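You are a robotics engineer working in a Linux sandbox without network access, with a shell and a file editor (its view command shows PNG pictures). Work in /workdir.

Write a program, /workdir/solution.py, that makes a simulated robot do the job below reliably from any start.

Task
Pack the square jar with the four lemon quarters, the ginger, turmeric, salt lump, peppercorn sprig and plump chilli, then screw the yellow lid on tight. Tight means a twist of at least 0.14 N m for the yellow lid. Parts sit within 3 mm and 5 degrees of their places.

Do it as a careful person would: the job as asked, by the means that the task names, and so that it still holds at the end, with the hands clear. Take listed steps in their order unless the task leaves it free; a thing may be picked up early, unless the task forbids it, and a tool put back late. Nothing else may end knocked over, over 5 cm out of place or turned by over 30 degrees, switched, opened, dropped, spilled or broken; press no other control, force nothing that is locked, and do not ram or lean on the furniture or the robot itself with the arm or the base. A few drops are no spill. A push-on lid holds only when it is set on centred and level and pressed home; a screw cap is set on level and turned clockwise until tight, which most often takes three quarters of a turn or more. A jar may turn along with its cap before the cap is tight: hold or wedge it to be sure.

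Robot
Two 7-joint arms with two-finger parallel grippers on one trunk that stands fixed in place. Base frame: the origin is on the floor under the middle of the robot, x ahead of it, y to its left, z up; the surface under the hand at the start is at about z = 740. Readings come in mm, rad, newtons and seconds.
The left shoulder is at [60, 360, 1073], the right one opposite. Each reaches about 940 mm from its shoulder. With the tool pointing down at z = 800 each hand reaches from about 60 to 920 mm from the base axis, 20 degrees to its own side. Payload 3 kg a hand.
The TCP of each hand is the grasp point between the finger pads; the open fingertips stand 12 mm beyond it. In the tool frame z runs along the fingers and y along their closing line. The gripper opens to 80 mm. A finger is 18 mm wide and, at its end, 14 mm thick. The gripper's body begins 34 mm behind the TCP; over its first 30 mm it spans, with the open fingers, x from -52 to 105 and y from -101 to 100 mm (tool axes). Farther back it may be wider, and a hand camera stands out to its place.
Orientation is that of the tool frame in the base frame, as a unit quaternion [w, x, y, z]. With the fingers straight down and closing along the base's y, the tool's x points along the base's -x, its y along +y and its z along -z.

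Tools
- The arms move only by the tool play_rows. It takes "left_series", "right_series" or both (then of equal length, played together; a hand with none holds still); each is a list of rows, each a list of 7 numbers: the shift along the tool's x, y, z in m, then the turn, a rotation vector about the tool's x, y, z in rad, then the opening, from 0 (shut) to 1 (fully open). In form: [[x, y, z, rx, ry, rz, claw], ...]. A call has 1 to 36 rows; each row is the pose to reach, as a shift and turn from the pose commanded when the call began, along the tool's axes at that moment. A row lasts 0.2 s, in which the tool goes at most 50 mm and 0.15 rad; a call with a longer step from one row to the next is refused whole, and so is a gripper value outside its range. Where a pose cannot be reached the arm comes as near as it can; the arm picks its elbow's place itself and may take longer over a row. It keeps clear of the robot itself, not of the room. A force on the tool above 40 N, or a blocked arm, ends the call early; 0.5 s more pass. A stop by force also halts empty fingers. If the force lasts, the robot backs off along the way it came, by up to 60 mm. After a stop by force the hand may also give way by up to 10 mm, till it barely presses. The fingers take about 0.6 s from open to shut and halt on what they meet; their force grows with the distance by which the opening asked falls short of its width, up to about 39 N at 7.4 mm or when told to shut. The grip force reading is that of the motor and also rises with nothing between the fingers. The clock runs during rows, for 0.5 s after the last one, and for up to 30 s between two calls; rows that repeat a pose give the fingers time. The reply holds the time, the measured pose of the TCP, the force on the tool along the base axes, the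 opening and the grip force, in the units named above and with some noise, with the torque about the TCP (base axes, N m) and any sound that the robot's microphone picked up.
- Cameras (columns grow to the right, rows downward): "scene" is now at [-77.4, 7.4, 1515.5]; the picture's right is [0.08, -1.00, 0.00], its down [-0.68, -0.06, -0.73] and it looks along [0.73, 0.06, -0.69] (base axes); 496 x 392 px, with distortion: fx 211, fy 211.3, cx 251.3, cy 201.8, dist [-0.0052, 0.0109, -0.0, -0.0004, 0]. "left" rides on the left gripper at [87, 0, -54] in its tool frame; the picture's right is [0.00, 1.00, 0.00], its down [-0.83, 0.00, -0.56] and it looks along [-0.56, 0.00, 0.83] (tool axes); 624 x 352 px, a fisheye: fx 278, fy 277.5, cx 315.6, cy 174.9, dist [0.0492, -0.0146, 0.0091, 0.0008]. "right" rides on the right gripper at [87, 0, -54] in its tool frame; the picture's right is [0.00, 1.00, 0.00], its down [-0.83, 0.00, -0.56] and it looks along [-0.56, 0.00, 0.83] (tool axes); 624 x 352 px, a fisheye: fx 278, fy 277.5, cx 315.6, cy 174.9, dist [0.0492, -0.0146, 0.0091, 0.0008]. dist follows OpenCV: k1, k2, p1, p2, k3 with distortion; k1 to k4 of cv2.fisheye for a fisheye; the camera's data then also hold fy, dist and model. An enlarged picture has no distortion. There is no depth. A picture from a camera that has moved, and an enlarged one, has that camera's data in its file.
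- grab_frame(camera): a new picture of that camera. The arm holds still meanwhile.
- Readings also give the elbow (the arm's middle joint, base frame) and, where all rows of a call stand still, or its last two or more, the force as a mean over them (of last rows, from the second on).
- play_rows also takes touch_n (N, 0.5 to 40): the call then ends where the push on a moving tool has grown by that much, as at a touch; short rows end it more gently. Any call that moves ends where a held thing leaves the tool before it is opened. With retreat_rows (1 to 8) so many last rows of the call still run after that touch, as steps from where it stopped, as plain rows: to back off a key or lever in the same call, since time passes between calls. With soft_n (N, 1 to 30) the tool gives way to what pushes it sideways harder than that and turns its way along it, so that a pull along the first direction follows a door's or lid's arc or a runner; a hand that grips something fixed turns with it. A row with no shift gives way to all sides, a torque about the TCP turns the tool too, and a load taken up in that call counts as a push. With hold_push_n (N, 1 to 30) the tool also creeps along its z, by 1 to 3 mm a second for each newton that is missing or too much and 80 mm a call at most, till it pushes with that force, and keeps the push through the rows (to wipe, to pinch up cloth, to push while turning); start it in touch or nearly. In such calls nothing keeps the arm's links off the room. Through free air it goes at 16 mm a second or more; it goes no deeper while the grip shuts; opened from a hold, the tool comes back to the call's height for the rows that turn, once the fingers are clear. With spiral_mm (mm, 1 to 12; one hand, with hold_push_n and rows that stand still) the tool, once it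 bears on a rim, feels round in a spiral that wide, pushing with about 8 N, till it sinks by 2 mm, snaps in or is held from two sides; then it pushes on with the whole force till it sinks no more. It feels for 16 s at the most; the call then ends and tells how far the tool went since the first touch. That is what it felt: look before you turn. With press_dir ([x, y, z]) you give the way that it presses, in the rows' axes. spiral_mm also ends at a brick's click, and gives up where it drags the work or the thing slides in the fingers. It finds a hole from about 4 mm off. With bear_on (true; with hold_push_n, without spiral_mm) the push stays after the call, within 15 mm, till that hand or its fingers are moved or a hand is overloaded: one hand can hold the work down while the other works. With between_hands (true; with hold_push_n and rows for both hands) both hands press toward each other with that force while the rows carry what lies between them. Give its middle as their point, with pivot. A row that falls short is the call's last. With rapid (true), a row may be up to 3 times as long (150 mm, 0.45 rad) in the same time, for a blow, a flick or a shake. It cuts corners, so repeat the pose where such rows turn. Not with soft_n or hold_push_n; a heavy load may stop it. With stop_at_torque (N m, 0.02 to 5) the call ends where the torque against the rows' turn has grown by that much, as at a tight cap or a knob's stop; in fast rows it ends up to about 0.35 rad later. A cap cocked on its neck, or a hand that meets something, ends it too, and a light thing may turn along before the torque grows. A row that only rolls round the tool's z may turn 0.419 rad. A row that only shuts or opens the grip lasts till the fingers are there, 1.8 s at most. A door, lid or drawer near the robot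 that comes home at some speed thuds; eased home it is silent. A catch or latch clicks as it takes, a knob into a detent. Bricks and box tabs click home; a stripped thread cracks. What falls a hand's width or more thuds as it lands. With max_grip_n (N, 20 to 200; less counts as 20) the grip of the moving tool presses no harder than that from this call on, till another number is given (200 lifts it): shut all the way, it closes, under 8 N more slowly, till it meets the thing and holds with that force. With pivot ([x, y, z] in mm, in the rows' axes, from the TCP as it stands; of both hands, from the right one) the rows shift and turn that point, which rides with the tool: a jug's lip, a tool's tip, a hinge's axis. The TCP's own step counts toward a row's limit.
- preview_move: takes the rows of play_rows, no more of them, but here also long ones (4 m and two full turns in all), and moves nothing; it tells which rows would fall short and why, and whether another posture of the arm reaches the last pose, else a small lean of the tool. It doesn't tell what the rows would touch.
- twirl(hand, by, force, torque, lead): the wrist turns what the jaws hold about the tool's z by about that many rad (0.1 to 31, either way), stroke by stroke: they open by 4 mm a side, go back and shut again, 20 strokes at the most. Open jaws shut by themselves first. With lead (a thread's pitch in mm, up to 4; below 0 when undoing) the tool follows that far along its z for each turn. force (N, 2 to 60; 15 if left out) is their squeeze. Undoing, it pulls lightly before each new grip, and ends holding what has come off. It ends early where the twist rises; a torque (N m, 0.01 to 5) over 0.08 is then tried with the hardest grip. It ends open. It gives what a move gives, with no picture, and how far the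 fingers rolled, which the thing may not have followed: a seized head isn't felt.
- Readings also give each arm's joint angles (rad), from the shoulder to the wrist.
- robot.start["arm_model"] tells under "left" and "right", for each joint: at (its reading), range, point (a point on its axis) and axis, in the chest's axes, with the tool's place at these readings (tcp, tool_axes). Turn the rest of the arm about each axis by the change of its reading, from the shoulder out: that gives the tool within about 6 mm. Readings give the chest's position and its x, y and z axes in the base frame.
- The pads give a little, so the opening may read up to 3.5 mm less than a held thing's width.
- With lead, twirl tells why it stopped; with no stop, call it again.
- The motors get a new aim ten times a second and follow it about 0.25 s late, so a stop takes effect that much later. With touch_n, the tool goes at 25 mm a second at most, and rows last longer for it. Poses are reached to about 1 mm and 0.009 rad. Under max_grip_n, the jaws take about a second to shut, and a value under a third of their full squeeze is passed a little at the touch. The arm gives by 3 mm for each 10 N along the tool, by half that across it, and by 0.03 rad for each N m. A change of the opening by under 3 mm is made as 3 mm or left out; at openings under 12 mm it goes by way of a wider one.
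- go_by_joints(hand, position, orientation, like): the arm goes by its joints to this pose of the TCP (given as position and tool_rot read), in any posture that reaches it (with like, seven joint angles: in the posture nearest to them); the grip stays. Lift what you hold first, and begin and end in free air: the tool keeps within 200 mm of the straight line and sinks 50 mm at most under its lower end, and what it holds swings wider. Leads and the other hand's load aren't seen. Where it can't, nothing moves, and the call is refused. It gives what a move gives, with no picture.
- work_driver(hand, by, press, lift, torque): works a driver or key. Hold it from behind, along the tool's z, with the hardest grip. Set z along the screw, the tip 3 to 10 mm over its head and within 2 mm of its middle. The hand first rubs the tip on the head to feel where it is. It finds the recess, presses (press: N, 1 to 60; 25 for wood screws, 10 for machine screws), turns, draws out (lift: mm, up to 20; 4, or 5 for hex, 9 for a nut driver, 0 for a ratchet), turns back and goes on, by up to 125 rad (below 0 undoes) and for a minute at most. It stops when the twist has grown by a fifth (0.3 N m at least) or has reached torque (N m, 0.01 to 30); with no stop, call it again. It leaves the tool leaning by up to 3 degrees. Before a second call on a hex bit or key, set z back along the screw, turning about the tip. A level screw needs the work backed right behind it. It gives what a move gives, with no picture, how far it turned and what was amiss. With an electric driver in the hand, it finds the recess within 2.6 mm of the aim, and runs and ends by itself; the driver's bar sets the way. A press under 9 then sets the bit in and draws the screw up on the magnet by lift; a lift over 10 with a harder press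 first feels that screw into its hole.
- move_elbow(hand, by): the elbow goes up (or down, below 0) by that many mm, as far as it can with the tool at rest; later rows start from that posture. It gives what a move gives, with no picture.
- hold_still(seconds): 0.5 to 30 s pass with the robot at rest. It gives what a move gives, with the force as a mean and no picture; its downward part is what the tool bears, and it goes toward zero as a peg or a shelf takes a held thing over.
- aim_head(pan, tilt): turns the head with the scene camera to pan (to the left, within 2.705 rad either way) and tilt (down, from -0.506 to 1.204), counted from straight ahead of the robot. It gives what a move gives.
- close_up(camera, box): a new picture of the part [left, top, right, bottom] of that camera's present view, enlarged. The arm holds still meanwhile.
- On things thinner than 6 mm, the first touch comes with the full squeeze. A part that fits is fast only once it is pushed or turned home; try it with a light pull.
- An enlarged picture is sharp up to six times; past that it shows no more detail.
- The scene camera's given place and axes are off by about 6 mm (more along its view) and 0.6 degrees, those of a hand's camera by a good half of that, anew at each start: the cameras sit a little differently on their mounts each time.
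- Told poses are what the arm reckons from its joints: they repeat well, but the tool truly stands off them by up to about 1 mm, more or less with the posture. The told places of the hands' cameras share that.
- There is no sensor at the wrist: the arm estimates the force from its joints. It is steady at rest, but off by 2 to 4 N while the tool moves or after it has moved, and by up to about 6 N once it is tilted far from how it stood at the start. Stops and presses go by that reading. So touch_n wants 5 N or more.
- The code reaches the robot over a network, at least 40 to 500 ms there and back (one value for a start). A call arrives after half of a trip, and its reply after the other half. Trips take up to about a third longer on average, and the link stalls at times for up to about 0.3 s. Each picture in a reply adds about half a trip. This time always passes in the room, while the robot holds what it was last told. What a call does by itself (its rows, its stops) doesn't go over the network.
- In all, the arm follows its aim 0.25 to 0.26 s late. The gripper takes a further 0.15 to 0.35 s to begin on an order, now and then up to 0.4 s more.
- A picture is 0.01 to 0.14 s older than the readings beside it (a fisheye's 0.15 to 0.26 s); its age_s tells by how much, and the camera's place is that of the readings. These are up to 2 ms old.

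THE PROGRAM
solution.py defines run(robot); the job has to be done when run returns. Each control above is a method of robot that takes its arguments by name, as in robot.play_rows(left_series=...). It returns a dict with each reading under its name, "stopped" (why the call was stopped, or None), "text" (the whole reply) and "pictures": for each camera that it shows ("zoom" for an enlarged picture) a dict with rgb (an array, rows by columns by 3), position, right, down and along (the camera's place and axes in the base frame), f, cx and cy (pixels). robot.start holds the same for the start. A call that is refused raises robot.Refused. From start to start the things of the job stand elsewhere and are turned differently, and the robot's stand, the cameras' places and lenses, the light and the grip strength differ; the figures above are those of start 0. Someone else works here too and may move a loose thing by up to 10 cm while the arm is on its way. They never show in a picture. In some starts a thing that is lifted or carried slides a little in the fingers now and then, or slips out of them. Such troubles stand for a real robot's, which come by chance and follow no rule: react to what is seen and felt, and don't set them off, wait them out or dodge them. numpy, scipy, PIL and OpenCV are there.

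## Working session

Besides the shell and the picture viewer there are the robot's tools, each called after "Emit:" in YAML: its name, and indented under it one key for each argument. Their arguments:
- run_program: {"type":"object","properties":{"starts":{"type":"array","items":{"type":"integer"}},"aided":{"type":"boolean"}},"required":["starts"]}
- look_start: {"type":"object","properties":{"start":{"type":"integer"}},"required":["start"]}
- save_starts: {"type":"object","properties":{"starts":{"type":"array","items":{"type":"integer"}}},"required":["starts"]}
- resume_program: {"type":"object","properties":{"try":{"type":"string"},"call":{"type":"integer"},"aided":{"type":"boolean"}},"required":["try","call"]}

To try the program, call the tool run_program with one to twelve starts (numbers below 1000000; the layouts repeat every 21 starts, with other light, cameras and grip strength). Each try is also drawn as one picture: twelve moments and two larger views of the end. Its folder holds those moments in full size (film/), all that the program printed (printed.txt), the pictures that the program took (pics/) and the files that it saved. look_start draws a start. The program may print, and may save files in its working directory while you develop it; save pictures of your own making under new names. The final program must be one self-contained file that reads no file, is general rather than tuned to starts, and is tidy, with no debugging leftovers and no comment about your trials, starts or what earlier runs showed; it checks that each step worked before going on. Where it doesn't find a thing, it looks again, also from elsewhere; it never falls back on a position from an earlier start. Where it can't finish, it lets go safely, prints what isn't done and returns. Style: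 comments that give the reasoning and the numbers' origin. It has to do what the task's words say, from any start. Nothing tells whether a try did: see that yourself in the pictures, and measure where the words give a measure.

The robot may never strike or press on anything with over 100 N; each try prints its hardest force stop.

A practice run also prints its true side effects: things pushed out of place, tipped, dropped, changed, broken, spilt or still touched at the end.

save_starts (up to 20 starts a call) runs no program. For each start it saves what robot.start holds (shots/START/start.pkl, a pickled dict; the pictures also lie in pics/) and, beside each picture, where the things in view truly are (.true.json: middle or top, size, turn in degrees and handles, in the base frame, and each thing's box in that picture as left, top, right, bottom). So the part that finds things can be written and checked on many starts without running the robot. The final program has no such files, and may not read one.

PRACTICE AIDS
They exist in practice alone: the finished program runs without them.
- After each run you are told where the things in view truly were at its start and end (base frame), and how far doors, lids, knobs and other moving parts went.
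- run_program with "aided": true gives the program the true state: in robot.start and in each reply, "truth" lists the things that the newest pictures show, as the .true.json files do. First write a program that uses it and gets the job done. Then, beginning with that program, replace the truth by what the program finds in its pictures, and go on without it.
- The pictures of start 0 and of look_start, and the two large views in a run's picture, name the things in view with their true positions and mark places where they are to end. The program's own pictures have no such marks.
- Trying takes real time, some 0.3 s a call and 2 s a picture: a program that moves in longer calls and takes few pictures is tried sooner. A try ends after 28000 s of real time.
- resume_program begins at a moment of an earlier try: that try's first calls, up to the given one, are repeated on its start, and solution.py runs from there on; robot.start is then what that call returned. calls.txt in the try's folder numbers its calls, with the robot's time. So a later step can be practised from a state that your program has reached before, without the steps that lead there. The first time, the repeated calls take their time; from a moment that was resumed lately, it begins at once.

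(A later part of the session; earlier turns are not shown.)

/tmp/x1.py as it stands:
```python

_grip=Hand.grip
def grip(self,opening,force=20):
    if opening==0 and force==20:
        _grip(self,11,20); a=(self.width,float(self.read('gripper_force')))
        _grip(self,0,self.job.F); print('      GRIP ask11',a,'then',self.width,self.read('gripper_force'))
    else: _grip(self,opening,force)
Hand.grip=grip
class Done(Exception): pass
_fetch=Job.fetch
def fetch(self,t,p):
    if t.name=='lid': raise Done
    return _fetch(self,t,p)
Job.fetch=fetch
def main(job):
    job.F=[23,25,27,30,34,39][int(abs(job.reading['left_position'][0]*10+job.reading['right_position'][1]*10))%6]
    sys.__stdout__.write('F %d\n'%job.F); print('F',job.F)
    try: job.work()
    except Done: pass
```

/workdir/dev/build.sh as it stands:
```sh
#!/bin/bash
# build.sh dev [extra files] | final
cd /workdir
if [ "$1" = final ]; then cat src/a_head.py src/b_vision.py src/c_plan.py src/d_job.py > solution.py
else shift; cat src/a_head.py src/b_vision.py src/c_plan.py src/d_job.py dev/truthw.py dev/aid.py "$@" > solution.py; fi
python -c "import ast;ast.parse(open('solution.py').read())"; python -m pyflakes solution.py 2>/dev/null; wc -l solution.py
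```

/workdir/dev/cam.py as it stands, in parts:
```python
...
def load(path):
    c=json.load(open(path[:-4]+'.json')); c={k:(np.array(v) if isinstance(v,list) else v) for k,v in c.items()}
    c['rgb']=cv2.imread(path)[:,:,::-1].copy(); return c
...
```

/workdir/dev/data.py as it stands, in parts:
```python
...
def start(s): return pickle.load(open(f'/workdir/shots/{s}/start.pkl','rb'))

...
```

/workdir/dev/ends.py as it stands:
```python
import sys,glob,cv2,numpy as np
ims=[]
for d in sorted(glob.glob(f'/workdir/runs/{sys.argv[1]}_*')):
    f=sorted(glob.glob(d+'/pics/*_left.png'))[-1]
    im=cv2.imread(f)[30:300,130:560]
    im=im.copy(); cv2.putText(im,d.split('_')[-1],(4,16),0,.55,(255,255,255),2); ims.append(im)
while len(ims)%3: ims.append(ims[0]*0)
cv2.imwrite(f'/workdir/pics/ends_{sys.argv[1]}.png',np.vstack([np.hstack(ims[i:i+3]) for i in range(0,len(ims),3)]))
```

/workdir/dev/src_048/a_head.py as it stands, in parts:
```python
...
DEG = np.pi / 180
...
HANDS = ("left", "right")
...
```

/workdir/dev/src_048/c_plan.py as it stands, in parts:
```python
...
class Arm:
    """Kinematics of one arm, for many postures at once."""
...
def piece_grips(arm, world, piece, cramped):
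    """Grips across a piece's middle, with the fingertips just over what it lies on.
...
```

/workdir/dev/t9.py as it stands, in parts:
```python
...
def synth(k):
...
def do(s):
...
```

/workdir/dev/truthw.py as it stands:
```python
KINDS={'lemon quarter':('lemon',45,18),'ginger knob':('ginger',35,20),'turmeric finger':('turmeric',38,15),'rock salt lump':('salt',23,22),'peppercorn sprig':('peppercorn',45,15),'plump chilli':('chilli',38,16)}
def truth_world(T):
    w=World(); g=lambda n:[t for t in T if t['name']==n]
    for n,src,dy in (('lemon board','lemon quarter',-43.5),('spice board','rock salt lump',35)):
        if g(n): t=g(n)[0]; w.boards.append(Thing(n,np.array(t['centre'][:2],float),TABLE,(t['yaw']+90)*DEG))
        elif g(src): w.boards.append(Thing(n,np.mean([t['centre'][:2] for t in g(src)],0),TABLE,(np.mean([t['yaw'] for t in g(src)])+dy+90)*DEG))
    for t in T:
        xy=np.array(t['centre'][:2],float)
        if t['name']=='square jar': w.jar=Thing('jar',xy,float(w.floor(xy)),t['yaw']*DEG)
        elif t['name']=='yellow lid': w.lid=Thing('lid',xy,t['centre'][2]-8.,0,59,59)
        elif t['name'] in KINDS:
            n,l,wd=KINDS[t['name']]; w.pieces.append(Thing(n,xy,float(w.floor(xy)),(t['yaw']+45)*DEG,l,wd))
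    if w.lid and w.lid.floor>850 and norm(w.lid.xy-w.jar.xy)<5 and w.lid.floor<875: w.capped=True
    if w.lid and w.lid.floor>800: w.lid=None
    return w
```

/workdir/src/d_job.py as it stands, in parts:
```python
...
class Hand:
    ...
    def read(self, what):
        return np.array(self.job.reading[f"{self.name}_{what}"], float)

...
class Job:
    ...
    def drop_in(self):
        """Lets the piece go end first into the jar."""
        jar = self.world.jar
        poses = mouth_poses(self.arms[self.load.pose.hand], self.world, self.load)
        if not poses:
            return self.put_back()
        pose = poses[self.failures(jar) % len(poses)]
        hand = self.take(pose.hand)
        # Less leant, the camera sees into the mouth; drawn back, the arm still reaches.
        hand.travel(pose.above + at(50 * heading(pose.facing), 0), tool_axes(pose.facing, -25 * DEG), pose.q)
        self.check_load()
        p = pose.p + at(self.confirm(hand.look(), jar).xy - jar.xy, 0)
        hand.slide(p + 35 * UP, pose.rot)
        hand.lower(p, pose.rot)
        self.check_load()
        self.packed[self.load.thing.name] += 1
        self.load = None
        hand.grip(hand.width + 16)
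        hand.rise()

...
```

View /workdir/pics/ends_051.png

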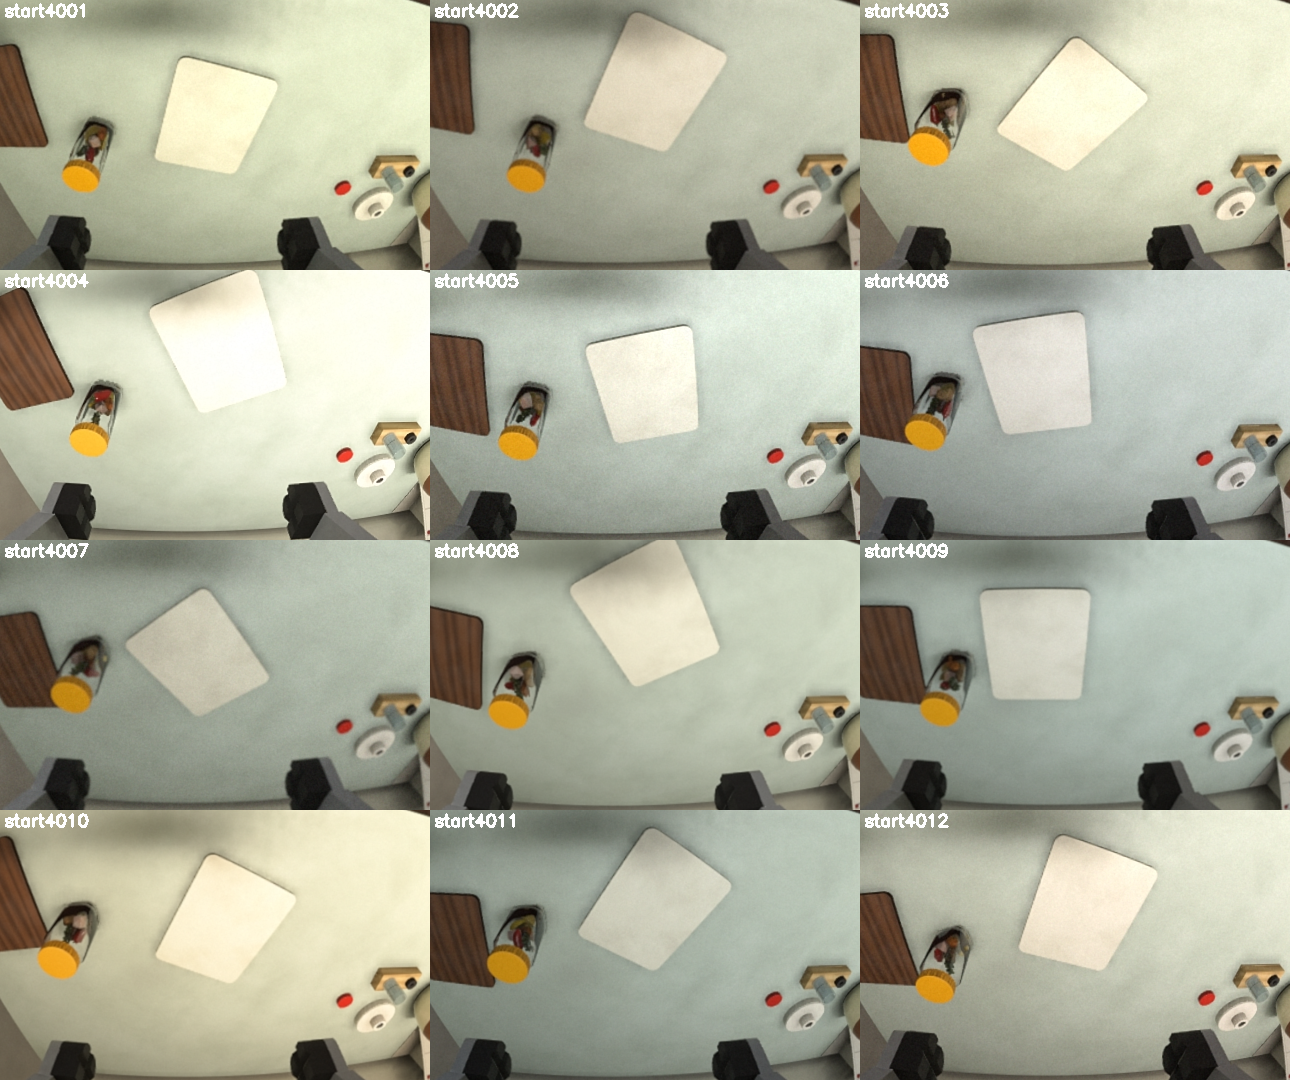

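```bash
cd /workdir; export OMP_NUM_THREADS=1 OPENBLAS_NUM_THREADS=1; grep -H "#[0-9]* fetch lid" runs/0[34]*/out.txt | grep -v "lean 0 \|lean -0 " | cut -c1-150; cat dev/res.py dev/x1.py dev/model.py | cut -c1-180; cat > /tmp/q.py <<'E'
exec(open('/workdir/dev/t9.py').read().split('def do(s)')[0])
for s in (31,107,64,73,135,182):
    w=synth(s); d=pickle.load(open(f'/workdir/shots/{1000+s%100}/start.pkl','rb')); A={h:Arm(h,d) for h in HANDS}
    p=[p for p in w.pieces if p.name=='peppercorn'][0]; w.pieces=[q for q in w.pieces if q.name in('peppercorn','chilli')]
    print(s,p.xy,p.angle/DEG,w.jar.xy,w.lid.xy,w.boards[1].xy,[len(piece_grips(a,w,p,c)) for a in A.values() for c in (0,1)],A['right'].shoulder)
E
python /tmp/q.py
```

```text
runs/033_start1016/out.txt:[536] #56 fetch lid [707.8 120.4] left facing 210 lean -12 cost 2.0
runs/033_start1020/out.txt:[507] #51 fetch lid [698.5 152.3] left facing 165 lean -12 cost 2.0
runs/033_start1090/out.txt:[725] #64 fetch lid [696.6 116.8] left facing 165 lean -12 cost 2.0
runs/033_start15/out.txt:[480] #49 fetch lid [705.4 122.4] left facing 165 lean -12 cost 2.0
runs/033_start31/out.txt:[536] #51 fetch lid [646.3 114. ] left facing 135 lean -12 cost 2.0
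runs/038_start31/out.txt:[544] #51 fetch lid [646.5 114.3] left facing 165 lean -12 cost 2.0
runs/038_start50/out.txt:[550] #57 fetch lid [709.  121.3] left facing 165 lean -12 cost 2.0
runs/038_start52/out.txt:[593] #51 fetch lid [645.6 113.7] left facing 225 lean -24 cost 4.1
runs/038_start57/out.txt:[548] #54 fetch lid [705.7 123.8] left facing 165 lean -12 cost 2.0
runs/038_start58/out.txt:[492] #46 fetch lid [693.1 107.2] left facing 165 lean -24 cost 4.0
runs/038_start59/out.txt:[623] #54 fetch lid [645.   93.2] left facing 150 lean -12 cost 2.0
runs/043_start50/out.txt:[504] #51 fetch lid [708.4 120.9] left facing 165 lean -12 cost 2.0
runs/043_start91/out.txt:[571] #51 fetch lid [659.1 120.3] left facing 165 lean -12 cost 2.0
runs/043_start92/out.txt:[552] #51 fetch lid [706.3 120.6] left facing 165 lean -12 cost 2.0
runs/047_start109/out.txt:[457] #46 fetch lid [660.2 145.8] left facing 165 lean -12 cost 2.0
runs/047_start113/out.txt:[527] #51 fetch lid [706.3 124. ] left facing 165 lean -12 cost 2.0
runs/048_start113/out.txt:[542] #51 fetch lid [706. 123.] left facing 165 lean -12 cost 2.0
runs/048_start121/out.txt:[491] #46 fetch lid [692.1 107.3] left facing 165 lean -24 cost 4.0

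# ======== resume harness: RES=dict(cal=..., load=...) is set by the experiment file
exec_model=None
def make(robot):
    robot.start.update(MODEL)
    global find_mount
    find_mount=lambda v:None
    robot.start['pictures']={h:robot.grab_frame(camera=h)['pictures'][h] for h in HANDS}
    job=Job(robot)
    for h,(m,t) in CAL.items():
        hand=job.hands[h]; hand.mount,hand.tilt=np.array(m),np.array(t)*DEG; hand.opening=0.0 if hand.holds else hand.width
        for (n,st),(p,_,_) in STATIONS.items():
            if n==h and norm(hand.p-p)<5: hand.station=st
    job.calibrate=lambda:None
    return job
def peek(job,tag,cam='left',names=('square jar','yellow lid')):
    T=job.robot.grab_frame(camera=cam)['truth']
    print('PEEK',tag,[(t['name'][:9],t['centre'],t['yaw'],t['tilt']) for t in T if t['name'] in names]); return {t['name']:t for t in T}

CAL={'left':((90.3,0.9,-58.5),(-0.4,0.2,-0.2)),'right':((91.3,2.5,-53.4),(-0.1,0.1,0))}
PEEK=True
def main(job):
    hand=job.hands['left']; job.packed=Counter(WANTED)
    job.world=World(jar=Thing('jar',np.array([809.,107.]),angle=-70*DEG))
    lid=Thing('lid',np.array([646.,57.]),TABLE,0,57.2,57.2)
    facing=azimuth(hand.rot[:2,0]); q=hand.arm.posture(at(lid.xy,TRANSIT)[None],tool_axes(facing)[None])[0][0]
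    job.load=Load(lid,Pose('left',at(lid.xy,756),facing,0.0,q,0,None,70),np.array([0,0,16.]))
    real=job.confirm
    def fake(v,t):
        r=real(v,t)
        return Thing('jar',r.xy+[4,0.5]) if job.load else r
    job.confirm=fake
    job.attempt(job.set_lid); peek(job,'set')
    job.work()
MODEL={'arm_model': {'left': {'at': [0.07697, -0.35221, 0.11205, 2.49931, 0.0459, 0.99344, 0.15725], 'range': [[-2.86234, 2.86234], [-1.72788, 1.72788], [-2.86234, 2.86234], [0.104
31 [896. -27.] -9.324739562529876 [808. 120.] [688.  85.] [829. -57.] [0, 0, 0, 0] [  60. -360.]
107 [896. -36.] -7.730291580100217 [749. 118.] [643. 105.] [830. -67.] [0, 0, 0, 0] [  60. -360.]
64 [882. -12.] 5.1981086067195585 [817. 120.] [675. 150.] [824. -58.] [0, 0, 0, 8] [  60. -360.]
73 [897. -59.] -13.719666027404553 [825.  79.] [693.  51.] [828. -84.] [0, 0, 0, 11] [  60. -360.]
135 [894. -52.] -7.625660472241033 [830. 105.] [678. 118.] [828. -83.] [0, 0, 0, 10] [  60. -360.]
182 [880. -12.] 9.56947597301349 [797. 120.] [661.  44.] [826. -62.] [0, 0, 0, 9] [  60. -360.]
```

```bash
cd /workdir; ls -d runs/*/ | wc -l; grep -H -i "slipped\|not in the fingers\|left the\|leaves" runs/*/printed.txt runs/*/out.txt 2>/dev/null | cut -c1-190 | awk -F: '!s[$1]++' | head -30; echo; cat runs/0[345]*/printed.txt | grep Trouble | sort | uniq -c | sort -rn | head -20
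```

```text
173
runs/032_start6/out.txt:   [556] play_rows ['play', 'slide', 'main'] stopped in row 1 (left hand): the held thing left the tool; the comman []
runs/039_start60/out.txt:   [617] play_rows ['play', 'slide', 'move_jar'] stopped in row 5 (left hand): the held thing left the tool; the comman []
runs/039_start63/out.txt:   [195] play_rows ['play', 'slide', 'move_jar'] stopped in row 5 (left hand): the held thing left the tool; the comman []
```

```bash
cd /workdir; ls -d runs/*_start60 runs/*_start63 runs/*_start6; for d in runs/*_start60 runs/*_start63; do echo == $d; grep -v "survey\|confirm\|  fetch\|#[0-9]* fetch [lgtspc][eiuah]" $d/out.txt | cut -c1-200 | head -14; done
```

```text
runs/017_start6
runs/022_start6
runs/023_start6
runs/024_start6
runs/025_start6
runs/032_start6
runs/039_start60
runs/039_start63
runs/040_start63
runs/041_start63
runs/042_start63
== runs/039_start60
       calibrate (array([ 84.1,   2.9, -54.1]), array([-0.5, -0.2, -0.3])) (array([ 83.8,  -0.9, -54.3]), array([-0.4,  0.3, -0.3]))
[459] #46 move_jar [794. 132.] [867.1  65.1]
   [488] moved peppercorn sprig [808.0, 137.0, 809.0] -> [880.0, 71.0, 809.0] yaw 163.0 165.0 tilt 75
   [488] moved square jar [794.0, 132.0, 804.0] -> [867.0, 66.0, 804.0] yaw -79.0 -76.0 tilt 0
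[511] #52 move_jar [867.  66.] [882.6 213.6]
   [531] moved peppercorn sprig [880.0, 71.0, 809.0] -> [897.0, 221.0, 809.0] yaw 165.0 168.0 tilt 75
   [531] moved square jar [867.0, 66.0, 804.0] -> [883.0, 215.0, 804.0] yaw -76.0 -76.0 tilt 0
[555] #58 move_jar [883. 215.] [625.6  19.5]
   [578] moved square jar [883.0, 215.0, 804.0] -> [627.0, 20.0, 804.0] yaw -76.0 -76.0 tilt 0
[604] #65 move_jar [627.  20.] [828.2 132.9]
   [617] play_rows ['play', 'slide', 'move_jar'] stopped in row 5 (left hand): the held thing left the tool; the comman []
   [618] play_rows ['play', 'slide', 'lower'] stopped in row 1 (left hand): touch; the commanded pose now lies on th []
   [625] moved square jar [627.0, 20.0, 804.0] -> [657.0, 39.0, 804.0] yaw -76.0 -81.0 tilt 0
[648] #71 move_jar [657.  39.] [752.1 101.1]
== runs/039_start63
       calibrate (array([ 84.7,  -1.8, -54.4]), array([0. , 0.2, 0. ])) (array([ 84.3,   0.4, -53.2]), array([-0.1, -0.1, -0.1]))
[40] #8 move_jar [752. 125.] [730.  188.3]
   [70] moved square jar [752.0, 125.0, 804.0] -> [730.0, 189.0, 804.0] yaw -89.0 -89.0 tilt 0
[94] #15 move_jar [730. 189.] [766.3 165.5]
   [106] play_rows ['play', 'slide', 'lower'] stopped in row 1 (left hand): touch; the commanded pose now lies on th []
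   [113] moved square jar [730.0, 189.0, 804.0] -> [766.0, 166.0, 804.0] yaw -89.0 -89.0 tilt 0
[138] #22 move_jar [766. 166.] [638.3 -13.4]
   [154] play_rows ['play', 'slide', 'lower'] stopped in row 1 (left hand): touch; the commanded pose now lies on th []
   [160] moved rock salt lump [804.0, -56.0, 759.0] -> [806.0, -64.0, 759.0] yaw -132.0 -129.0 tilt 0
   [160] moved square jar [766.0, 166.0, 804.0] -> [638.0, -12.0, 804.0] yaw -89.0 -87.0 tilt 0
   [160] moved peppercorn sprig [868.0, -17.0, 757.0] -> [867.0, -22.0, 757.0] yaw -47.0 -44.0 tilt 0
   [160] moved plump chilli [858.0, -113.0, 757.0] -> [863.0, -118.0, 757.0] yaw -49.0 -46.0 tilt 49
   [160] moved ginger knob [745.0, -6.0, 759.0] -> [744.0, -18.0, 759.0] yaw -57.0 -54.0 tilt 3
   [160] moved turmeric finger [740.0, -90.0, 758.0] -> [743.0, -98.0, 755.0] yaw -42.0 -33.0 tilt 37
== runs/040_start63
time_s: 148.8
left_position: [765.8, 166.2, 880.2]
left_tool_rot: [0.003, -0.128, 0.992, 0.003]
left_force: [-0.3, -0.3, 0.2]
left_ft_torque: [0.12, 0.01, -0.06]
left_gripper_width: 49.7
left_gripper_force: 36.3
left_joint angles: [0.264, 0.782, 0.007, 1.398, -0.016, 0.956, 0.534]
left_elbow: [330.9, 286.0, 1239.1]
right_position: [480.0, -330.2, 1079.6]
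right_tool_rot: [0.119, -0.38, 0.916, 0.052]
right_force: [-0.7, -1.2, -1.0]
right_ft_torque: [0.13, -0.08, 0.01]
right_gripper_width: 80.1
== runs/041_start63
time_s: 153.1
left_position: [638.2, -12.5, 880.8]
left_tool_rot: [0.003, -0.128, 0.992, 0.002]
left_force: [0.8, -0.1, -0.9]
left_ft_torque: [0.15, 0.11, -0.05]
left_gripper_width: 49.7
left_gripper_force: 36.3
left_joint angles: [0.531, 0.642, 0.051, 1.642, -0.049, 0.853, 0.86]
left_elbow: [277.9, 227.0, 1277.1]
right_position: [479.9, -330.2, 1079.6]
right_tool_rot: [0.119, -0.38, 0.916, 0.052]
right_force: [-1.2, -0.9, -0.3]
right_ft_torque: [0.09, -0.07, 0.02]
right_gripper_width: 80.1
== runs/042_start63
time_s: 197.3
left_position: [740.7, 144.5, 880.6]
left_tool_rot: [-0.003, 0.027, 1.0, -0.001]
left_force: [0.4, -0.5, -1.9]
left_ft_torque: [0.17, 0.14, 0.0]
left_gripper_width: 50.7
left_gripper_force: 38.0
left_joint angles: [0.319, 0.726, -0.017, 1.494, 0.017, 0.927, 0.243]
left_elbow: [317.9, 276.0, 1254.1]
right_position: [480.0, -329.9, 1080.0]
right_tool_rot: [0.122, -0.381, 0.915, 0.051]
right_force: [-1.4, -0.2, 0.4]
right_ft_torque: [0.03, -0.12, 0.06]
right_gripper_width: 80.1
```

```bash
cd /workdir; python - <<'E'
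def sub(path,a,b):
    s=open(path).read(); assert s.count(a)==1,(a,s.count(a)); open(path,'w').write(s.replace(a,b))
j='src/d_job.py'
sub(j,'''        """Lets the piece go end first into the jar."""
''','''        """Lets the piece go end first into the jar. The next survey checks the result:
        a piece that then shows on the table is fetched again, whatever was counted."""
''')
import re
parts=['a_head','b_vision','c_plan','d_job']
for i,p in enumerate(parts):
    s=open(f'src/{p}.py').read().strip('\n')+'\n'
    open(f'src/{p}.py','w').write(('\n\n' if i else '')+s)
E
dev/build.sh final; grep -n -B3 "^# -------" solution.py | cut -c1-60; python - <<'E'
import re
s=open('/workdir/solution.py').read()
print(len(re.findall(r'\n\n\n\n',s)), max(map(len,s.split('\n'))), re.findall(r'[ \t]+\n',s)[:3], 'open(' in s, re.findall(r'print\(.*',s))
print([l.strip() for l in s.split('\n') if re.search(r'\b(trial|start \d|earlier run|debug|truth|TODO)\b',l,re.I)])
E
```

```text
1269 solution.py
137-    return [v.ravel() for v in np.meshgrid(*values, inde
138-
139-
140:# ------------------------------------------------------
--
470-    return surest(seen for seen in found if seen and nor
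471-
472-
473:# ------------------------------------------------------
--
772-    return world.height(path, JAR_CORNER).max(0)
773-
774-
775:# ------------------------------------------------------
--
888-            self.grip(8.5)       # caught by a thin end
889-
890-
891:# ------------------------------------------------------
0 119 [] False ['print("Trouble:", trouble)', 'print("Not done: " + "; ".join(undone) if undone else "The jar is packed and its lid is tight.")']
[]
```

Emit:
run_program:
  starts: [51234,73219,120457,245871,333301,410982,502337,618444,707071,814523,900913,987654]

```text
start 51234: the program ran to its end; ended at 756 s after 337 calls; force stops 0; side effects: none; picture: runs/052_start51234/film.png
truly, at the start (base frame, mm): square jar middle [807.0, 104.0, 804.0], turned -102.0 degrees; lemon quarter middle [739.0, 351.0, 759.0], turned -42.0 degrees; lemon quarter middle [749.0, 271.0, 759.0], turned -17.0 degrees; lemon quarter middle [834.0, 367.0, 759.0], turned -25.0 degrees; lemon quarter middle [844.0, 292.0, 759.0], turned -50.0 degrees; ginger knob middle [719.0, 0.0, 759.0], turned -63.0 degrees; turmeric finger middle [706.0, -82.0, 758.0], turned -48.0 degrees; rock salt lump middle [773.0, -55.0, 759.0], turned -138.0 degrees; peppercorn sprig middle [840.0, -22.0, 757.0], turned -53.0 degrees; plump chilli middle [821.0, -117.0, 757.0], turned -55.0 degrees; yellow lid middle [705.0, 124.0, 748.0], turned -129.0 degrees; lemon board middle [792.0, 326.0, 745.0], turned -77.0 degrees; spice board middle [774.0, -54.0, 745.0], turned -103.0 degrees
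truly, at the end (base frame, mm): square jar middle [809.0, 124.0, 804.0], turned -111.0 degrees; yellow lid middle [809.0, 124.0, 863.0], turned -137.0 degrees
The jar is packed and its lid is tight.

start 73219: the program ran to its end; ended at 726 s after 328 calls; force stops 0; side effects: none; picture: runs/052_start73219/film.png
truly, at the start (base frame, mm): square jar middle [743.0, 92.0, 804.0], turned -86.0 degrees; lemon quarter middle [755.0, 367.0, 759.0], turned -93.0 degrees; lemon quarter middle [700.0, 309.0, 759.0], turned -68.0 degrees; lemon quarter middle [828.0, 304.0, 759.0], turned -76.0 degrees; lemon quarter middle [777.0, 249.0, 759.0], turned -101.0 degrees; ginger knob middle [655.0, -20.0, 759.0], turned -58.0 degrees; turmeric finger middle [649.0, -103.0, 758.0], turned -43.0 degrees; rock salt lump middle [714.0, -70.0, 759.0], turned -133.0 degrees; peppercorn sprig middle [778.0, -32.0, 757.0], turned -48.0 degrees; plump chilli middle [767.0, -128.0, 757.0], turned -50.0 degrees; yellow lid middle [618.0, 94.0, 748.0], turned -67.0 degrees; spice board middle [715.0, -69.0, 745.0], turned -98.0 degrees
truly, at the end (base frame, mm): square jar middle [758.0, 100.0, 804.0], turned -89.0 degrees; yellow lid middle [758.0, 100.0, 863.0], turned -55.0 degrees
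The jar is packed and its lid is tight.

start 120457: the program ran to its end; ended at 832 s after 366 calls; force stops 0; side effects: none; picture: runs/052_start120457/film.png
truly, at the start (base frame, mm): square jar middle [808.0, 74.0, 804.0], turned -70.0 degrees; lemon quarter middle [720.0, 379.0, 759.0], turned -73.0 degrees; lemon quarter middle [688.0, 305.0, 759.0], turned -48.0 degrees; lemon quarter middle [810.0, 345.0, 759.0], turned -56.0 degrees; lemon quarter middle [781.0, 275.0, 759.0], turned -81.0 degrees; ginger knob middle [752.0, -40.0, 759.0], turned -50.0 degrees; turmeric finger middle [757.0, -123.0, 758.0], turned -35.0 degrees; rock salt lump middle [817.0, -82.0, 759.0], turned -125.0 degrees; peppercorn sprig middle [876.0, -36.0, 757.0], turned -40.0 degrees; plump chilli middle [877.0, -133.0, 757.0], turned -43.0 degrees; yellow lid middle [647.0, 57.0, 748.0], turned -63.0 degrees; spice board middle [817.0, -81.0, 745.0], turned -90.0 degrees; lemon board middle [753.0, 331.0, 745.0], turned -108.0 degrees
truly, at the end (base frame, mm): square jar middle [808.0, 107.0, 804.0], turned -75.0 degrees; yellow lid middle [808.0, 107.0, 863.0], turned -68.0 degrees
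The jar is packed and its lid is tight.

start 245871: the program ran to its end; ended at 818 s after 311 calls; force stops 0; side effects: none; picture: runs/052_start245871/film.png
truly, at the start (base frame, mm): square jar middle [763.0, 105.0, 804.0], turned -70.0 degrees; lemon quarter middle [728.0, 329.0, 759.0], turned -50.0 degrees; lemon quarter middle [727.0, 249.0, 759.0], turned -25.0 degrees; lemon quarter middle [825.0, 332.0, 759.0], turned -33.0 degrees; lemon quarter middle [824.0, 257.0, 759.0], turned -58.0 degrees; ginger knob middle [684.0, -49.0, 759.0], turned -48.0 degrees; turmeric finger middle [692.0, -132.0, 758.0], turned -33.0 degrees; rock salt lump middle [750.0, -89.0, 759.0], turned -123.0 degrees; peppercorn sprig middle [808.0, -41.0, 757.0], turned -38.0 degrees; plump chilli middle [812.0, -137.0, 757.0], turned -41.0 degrees; yellow lid middle [626.0, 135.0, 748.0], turned -81.0 degrees; spice board middle [751.0, -88.0, 745.0], turned -88.0 degrees
truly, at the end (base frame, mm): square jar middle [763.0, 103.0, 804.0], turned -75.0 degrees; yellow lid middle [763.0, 103.0, 863.0], turned -71.0 degrees
The jar is packed and its lid is tight.

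start 333301: the program ran to its end; ended at 728 s after 311 calls; force stops 0; side effects: none; picture: runs/052_start333301/film.png
truly, at the start (base frame, mm): square jar middle [769.0, 114.0, 804.0], turned -79.0 degrees; lemon quarter middle [768.0, 328.0, 759.0], turned -62.0 degrees; lemon quarter middle [750.0, 249.0, 759.0], turned -37.0 degrees; lemon quarter middle [863.0, 311.0, 759.0], turned -45.0 degrees; lemon quarter middle [847.0, 238.0, 759.0], turned -70.0 degrees; ginger knob middle [654.0, 0.0, 759.0], turned -47.0 degrees; turmeric finger middle [664.0, -83.0, 758.0], turned -32.0 degrees; rock salt lump middle [721.0, -39.0, 759.0], turned -122.0 degrees; peppercorn sprig middle [778.0, 10.0, 757.0], turned -37.0 degrees; plump chilli middle [784.0, -86.0, 757.0], turned -40.0 degrees; yellow lid middle [646.0, 114.0, 748.0], turned -84.0 degrees; spice board middle [722.0, -38.0, 745.0], turned -87.0 degrees
truly, at the end (base frame, mm): square jar middle [771.0, 116.0, 804.0], turned -86.0 degrees; yellow lid middle [771.0, 116.0, 863.0], turned -76.0 degrees
The jar is packed and its lid is tight.

start 410982: the program ran to its end; ended at 687 s after 312 calls; force stops 0; side effects: none; picture: runs/052_start410982/film.png
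truly, at the start (base frame, mm): square jar middle [804.0, 135.0, 804.0], turned -114.0 degrees; lemon quarter middle [696.0, 382.0, 759.0], turned -77.0 degrees; lemon quarter middle [659.0, 311.0, 759.0], turned -52.0 degrees; lemon quarter middle [784.0, 341.0, 759.0], turned -60.0 degrees; lemon quarter middle [748.0, 274.0, 759.0], turned -85.0 degrees; ginger knob middle [634.0, -8.0, 759.0], turned -63.0 degrees; turmeric finger middle [620.0, -90.0, 758.0], turned -48.0 degrees; rock salt lump middle [687.0, -64.0, 759.0], turned -138.0 degrees; peppercorn sprig middle [755.0, -32.0, 757.0], turned -53.0 degrees; plump chilli middle [734.0, -127.0, 757.0], turned -56.0 degrees; yellow lid middle [698.0, 154.0, 748.0], turned -84.0 degrees; spice board middle [688.0, -63.0, 745.0], turned -103.0 degrees; lemon board middle [725.0, 332.0, 745.0], turned -112.0 degrees
truly, at the end (base frame, mm): square jar middle [805.0, 134.0, 804.0], turned -117.0 degrees; yellow lid middle [805.0, 134.0, 863.0], turned -102.0 degrees
The jar is packed and its lid is tight.

start 502337: the program ran to its end; ended at 900 s after 339 calls; force stops 0; side effects: none; picture: runs/052_start502337/film.png
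truly, at the start (base frame, mm): square jar middle [777.0, 89.0, 804.0], turned -80.0 degrees; lemon quarter middle [734.0, 295.0, 759.0], turned -18.0 degrees; lemon quarter middle [776.0, 227.0, 759.0], turned 7.0 degrees; lemon quarter middle [814.0, 349.0, 759.0], turned -1.0 degrees; lemon quarter middle [854.0, 285.0, 759.0], turned -26.0 degrees; ginger knob middle [731.0, -25.0, 759.0], turned -48.0 degrees; turmeric finger middle [740.0, -108.0, 758.0], turned -33.0 degrees; rock salt lump middle [798.0, -64.0, 759.0], turned -123.0 degrees; peppercorn sprig middle [855.0, -16.0, 757.0], turned -38.0 degrees; plump chilli middle [860.0, -112.0, 757.0], turned -40.0 degrees; yellow lid middle [644.0, 94.0, 748.0], turned -78.0 degrees; lemon board middle [792.0, 295.0, 745.0], turned -53.0 degrees; spice board middle [798.0, -63.0, 745.0], turned -88.0 degrees
truly, at the end (base frame, mm): square jar middle [768.0, 106.0, 804.0], turned -88.0 degrees; yellow lid middle [768.0, 106.0, 863.0], turned -96.0 degrees
The jar is packed and its lid is tight.

start 618444: the program ran to its end; ended at 843 s after 337 calls; force stops 0; side effects: none; picture: runs/052_start618444/film.png
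truly, at the start (base frame, mm): square jar middle [807.0, 104.0, 804.0], turned -102.0 degrees; lemon quarter middle [739.0, 350.0, 759.0], turned -42.0 degrees; lemon quarter middle [749.0, 271.0, 759.0], turned -17.0 degrees; lemon quarter middle [834.0, 366.0, 759.0], turned -25.0 degrees; lemon quarter middle [844.0, 292.0, 759.0], turned -50.0 degrees; ginger knob middle [719.0, 0.0, 759.0], turned -63.0 degrees; turmeric finger middle [706.0, -83.0, 758.0], turned -48.0 degrees; rock salt lump middle [773.0, -55.0, 759.0], turned -138.0 degrees; peppercorn sprig middle [840.0, -22.0, 757.0], turned -53.0 degrees; plump chilli middle [821.0, -117.0, 757.0], turned -55.0 degrees; yellow lid middle [706.0, 123.0, 748.0], turned -129.0 degrees; lemon board middle [792.0, 326.0, 745.0], turned -77.0 degrees
truly, at the end (base frame, mm): square jar middle [810.0, 124.0, 804.0], turned -106.0 degrees; yellow lid middle [810.0, 124.0, 863.0], turned -133.0 degrees
The jar is packed and its lid is tight.

start 707071: the program ran to its end; ended at 791 s after 368 calls; force stops 0; side effects: none; picture: runs/052_start707071/film.png
truly, at the start (base frame, mm): square jar middle [808.0, 74.0, 804.0], turned -70.0 degrees; lemon quarter middle [720.0, 379.0, 759.0], turned -73.0 degrees; lemon quarter middle [688.0, 305.0, 759.0], turned -48.0 degrees; lemon quarter middle [810.0, 345.0, 759.0], turned -56.0 degrees; lemon quarter middle [781.0, 275.0, 759.0], turned -81.0 degrees; ginger knob middle [752.0, -40.0, 759.0], turned -50.0 degrees; turmeric finger middle [757.0, -123.0, 758.0], turned -35.0 degrees; rock salt lump middle [817.0, -82.0, 759.0], turned -125.0 degrees; peppercorn sprig middle [876.0, -36.0, 757.0], turned -40.0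 degrees; plump chilli middle [877.0, -133.0, 757.0], turned -43.0 degrees; yellow lid middle [647.0, 57.0, 748.0], turned -63.0 degrees; lemon board middle [753.0, 331.0, 745.0], turned -108.0 degrees
truly, at the end (base frame, mm): square jar middle [810.0, 106.0, 804.0], turned -73.0 degrees; yellow lid middle [810.0, 106.0, 863.0], turned -52.0 degrees
The jar is packed and its lid is tight.

start 814523: the program ran to its end; ended at 780 s after 362 calls; force stops 0; side effects: none; picture: runs/052_start814523/film.png
truly, at the start (base frame, mm): square jar middle [777.0, 89.0, 804.0], turned -80.0 degrees; lemon quarter middle [734.0, 295.0, 759.0], turned -18.0 degrees; lemon quarter middle [776.0, 226.0, 759.0], turned 7.0 degrees; lemon quarter middle [814.0, 349.0, 759.0], turned -1.0 degrees; lemon quarter middle [854.0, 285.0, 759.0], turned -26.0 degrees; ginger knob middle [731.0, -25.0, 759.0], turned -48.0 degrees; turmeric finger middle [740.0, -109.0, 758.0], turned -33.0 degrees; rock salt lump middle [798.0, -65.0, 759.0], turned -123.0 degrees; peppercorn sprig middle [855.0, -16.0, 757.0], turned -38.0 degrees; plump chilli middle [860.0, -113.0, 757.0], turned -40.0 degrees; yellow lid middle [644.0, 94.0, 748.0], turned -78.0 degrees; lemon board middle [792.0, 294.0, 745.0], turned -53.0 degrees
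truly, at the end (base frame, mm): square jar middle [759.0, 99.0, 804.0], turned -83.0 degrees; yellow lid middle [759.0, 99.0, 863.0], turned -65.0 degrees
The jar is packed and its lid is tight.

start 900913: the program ran to its end; ended at 749 s after 328 calls; force stops 0; side effects: none; picture: runs/052_start900913/film.png
truly, at the start (base frame, mm): square jar middle [743.0, 92.0, 804.0], turned -86.0 degrees; lemon quarter middle [755.0, 367.0, 759.0], turned -93.0 degrees; lemon quarter middle [700.0, 309.0, 759.0], turned -68.0 degrees; lemon quarter middle [828.0, 304.0, 759.0], turned -76.0 degrees; lemon quarter middle [777.0, 249.0, 759.0], turned -101.0 degrees; ginger knob middle [655.0, -20.0, 759.0], turned -58.0 degrees; turmeric finger middle [649.0, -103.0, 758.0], turned -43.0 degrees; rock salt lump middle [714.0, -70.0, 759.0], turned -133.0 degrees; peppercorn sprig middle [778.0, -32.0, 757.0], turned -48.0 degrees; plump chilli middle [767.0, -128.0, 757.0], turned -50.0 degrees; yellow lid middle [618.0, 94.0, 748.0], turned -67.0 degrees; spice board middle [715.0, -69.0, 745.0], turned -98.0 degrees; lemon board middle [770.0, 311.0, 745.0], turned -128.0 degrees
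truly, at the end (base frame, mm): square jar middle [754.0, 99.0, 804.0], turned -89.0 degrees; yellow lid middle [754.0, 99.0, 863.0], turned -70.0 degrees
The jar is packed and its lid is tight.

start 987654: the program ran to its end; ended at 702 s after 312 calls; force stops 0; side effects: none; picture: runs/052_start987654/film.png
truly, at the start (base frame, mm): square jar middle [763.0, 105.0, 804.0], turned -70.0 degrees; lemon quarter middle [728.0, 329.0, 759.0], turned -50.0 degrees; lemon quarter middle [727.0, 249.0, 759.0], turned -25.0 degrees; lemon quarter middle [825.0, 332.0, 759.0], turned -33.0 degrees; lemon quarter middle [824.0, 257.0, 759.0], turned -58.0 degrees; ginger knob middle [684.0, -49.0, 759.0], turned -48.0 degrees; turmeric finger middle [692.0, -132.0, 758.0], turned -33.0 degrees; rock salt lump middle [750.0, -89.0, 759.0], turned -123.0 degrees; peppercorn sprig middle [808.0, -41.0, 757.0], turned -38.0 degrees; plump chilli middle [812.0, -137.0, 757.0], turned -41.0 degrees; yellow lid middle [626.0, 135.0, 748.0], turned -81.0 degrees; spice board middle [751.0, -88.0, 745.0], turned -88.0 degrees; lemon board middle [777.0, 298.0, 745.0], turned -85.0 degrees
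truly, at the end (base frame, mm): square jar middle [763.0, 104.0, 804.0], turned -72.0 degrees; yellow lid middle [763.0, 104.0, 863.0], turned -99.0 degrees
The jar is packed and its lid is tight.
```

```bash
cd /workdir; python dev/ends.py 052; grep -l "Trouble: the lid is no\|Trouble: the fingers missed the lid" runs/0[34]*/printed.txt | tr '\n' ' '; grep -H "moved yellow lid" runs/0[2-4]*/out.txt | awk -F'[][]' '{split($4,a,",");split($6,b,","); if (a[3]+0<760 && b[3]+0<770) print $0}' | cut -c1-140 | awk -F: '!s[$1]++'
```

```text
runs/033_start1089/out.txt:   [509] moved yellow lid [679.0, 147.0, 748.0] -> [589.0, 145.0, 748.0] yaw -82.0 -77.0 tilt 0
runs/043_start82/out.txt:   [627] moved yellow lid [696.0, 117.0, 748.0] -> [626.0, 132.0, 748.0] yaw -82.0 -85.0 tilt 0
runs/047_start110/out.txt:   [471] moved yellow lid [640.0, 120.0, 748.0] -> [601.0, 160.0, 748.0] yaw -95.0 -97.0 tilt 0
runs/047_start111/out.txt:   [508] moved yellow lid [663.0, 93.0, 748.0] -> [689.0, 162.0, 748.0] yaw -96.0 -96.0 tilt 0
runs/048_start116/out.txt:   [555] moved yellow lid [719.0, 47.0, 748.0] -> [700.0, 142.0, 748.0] yaw -95.0 -93.0 tilt 0
```

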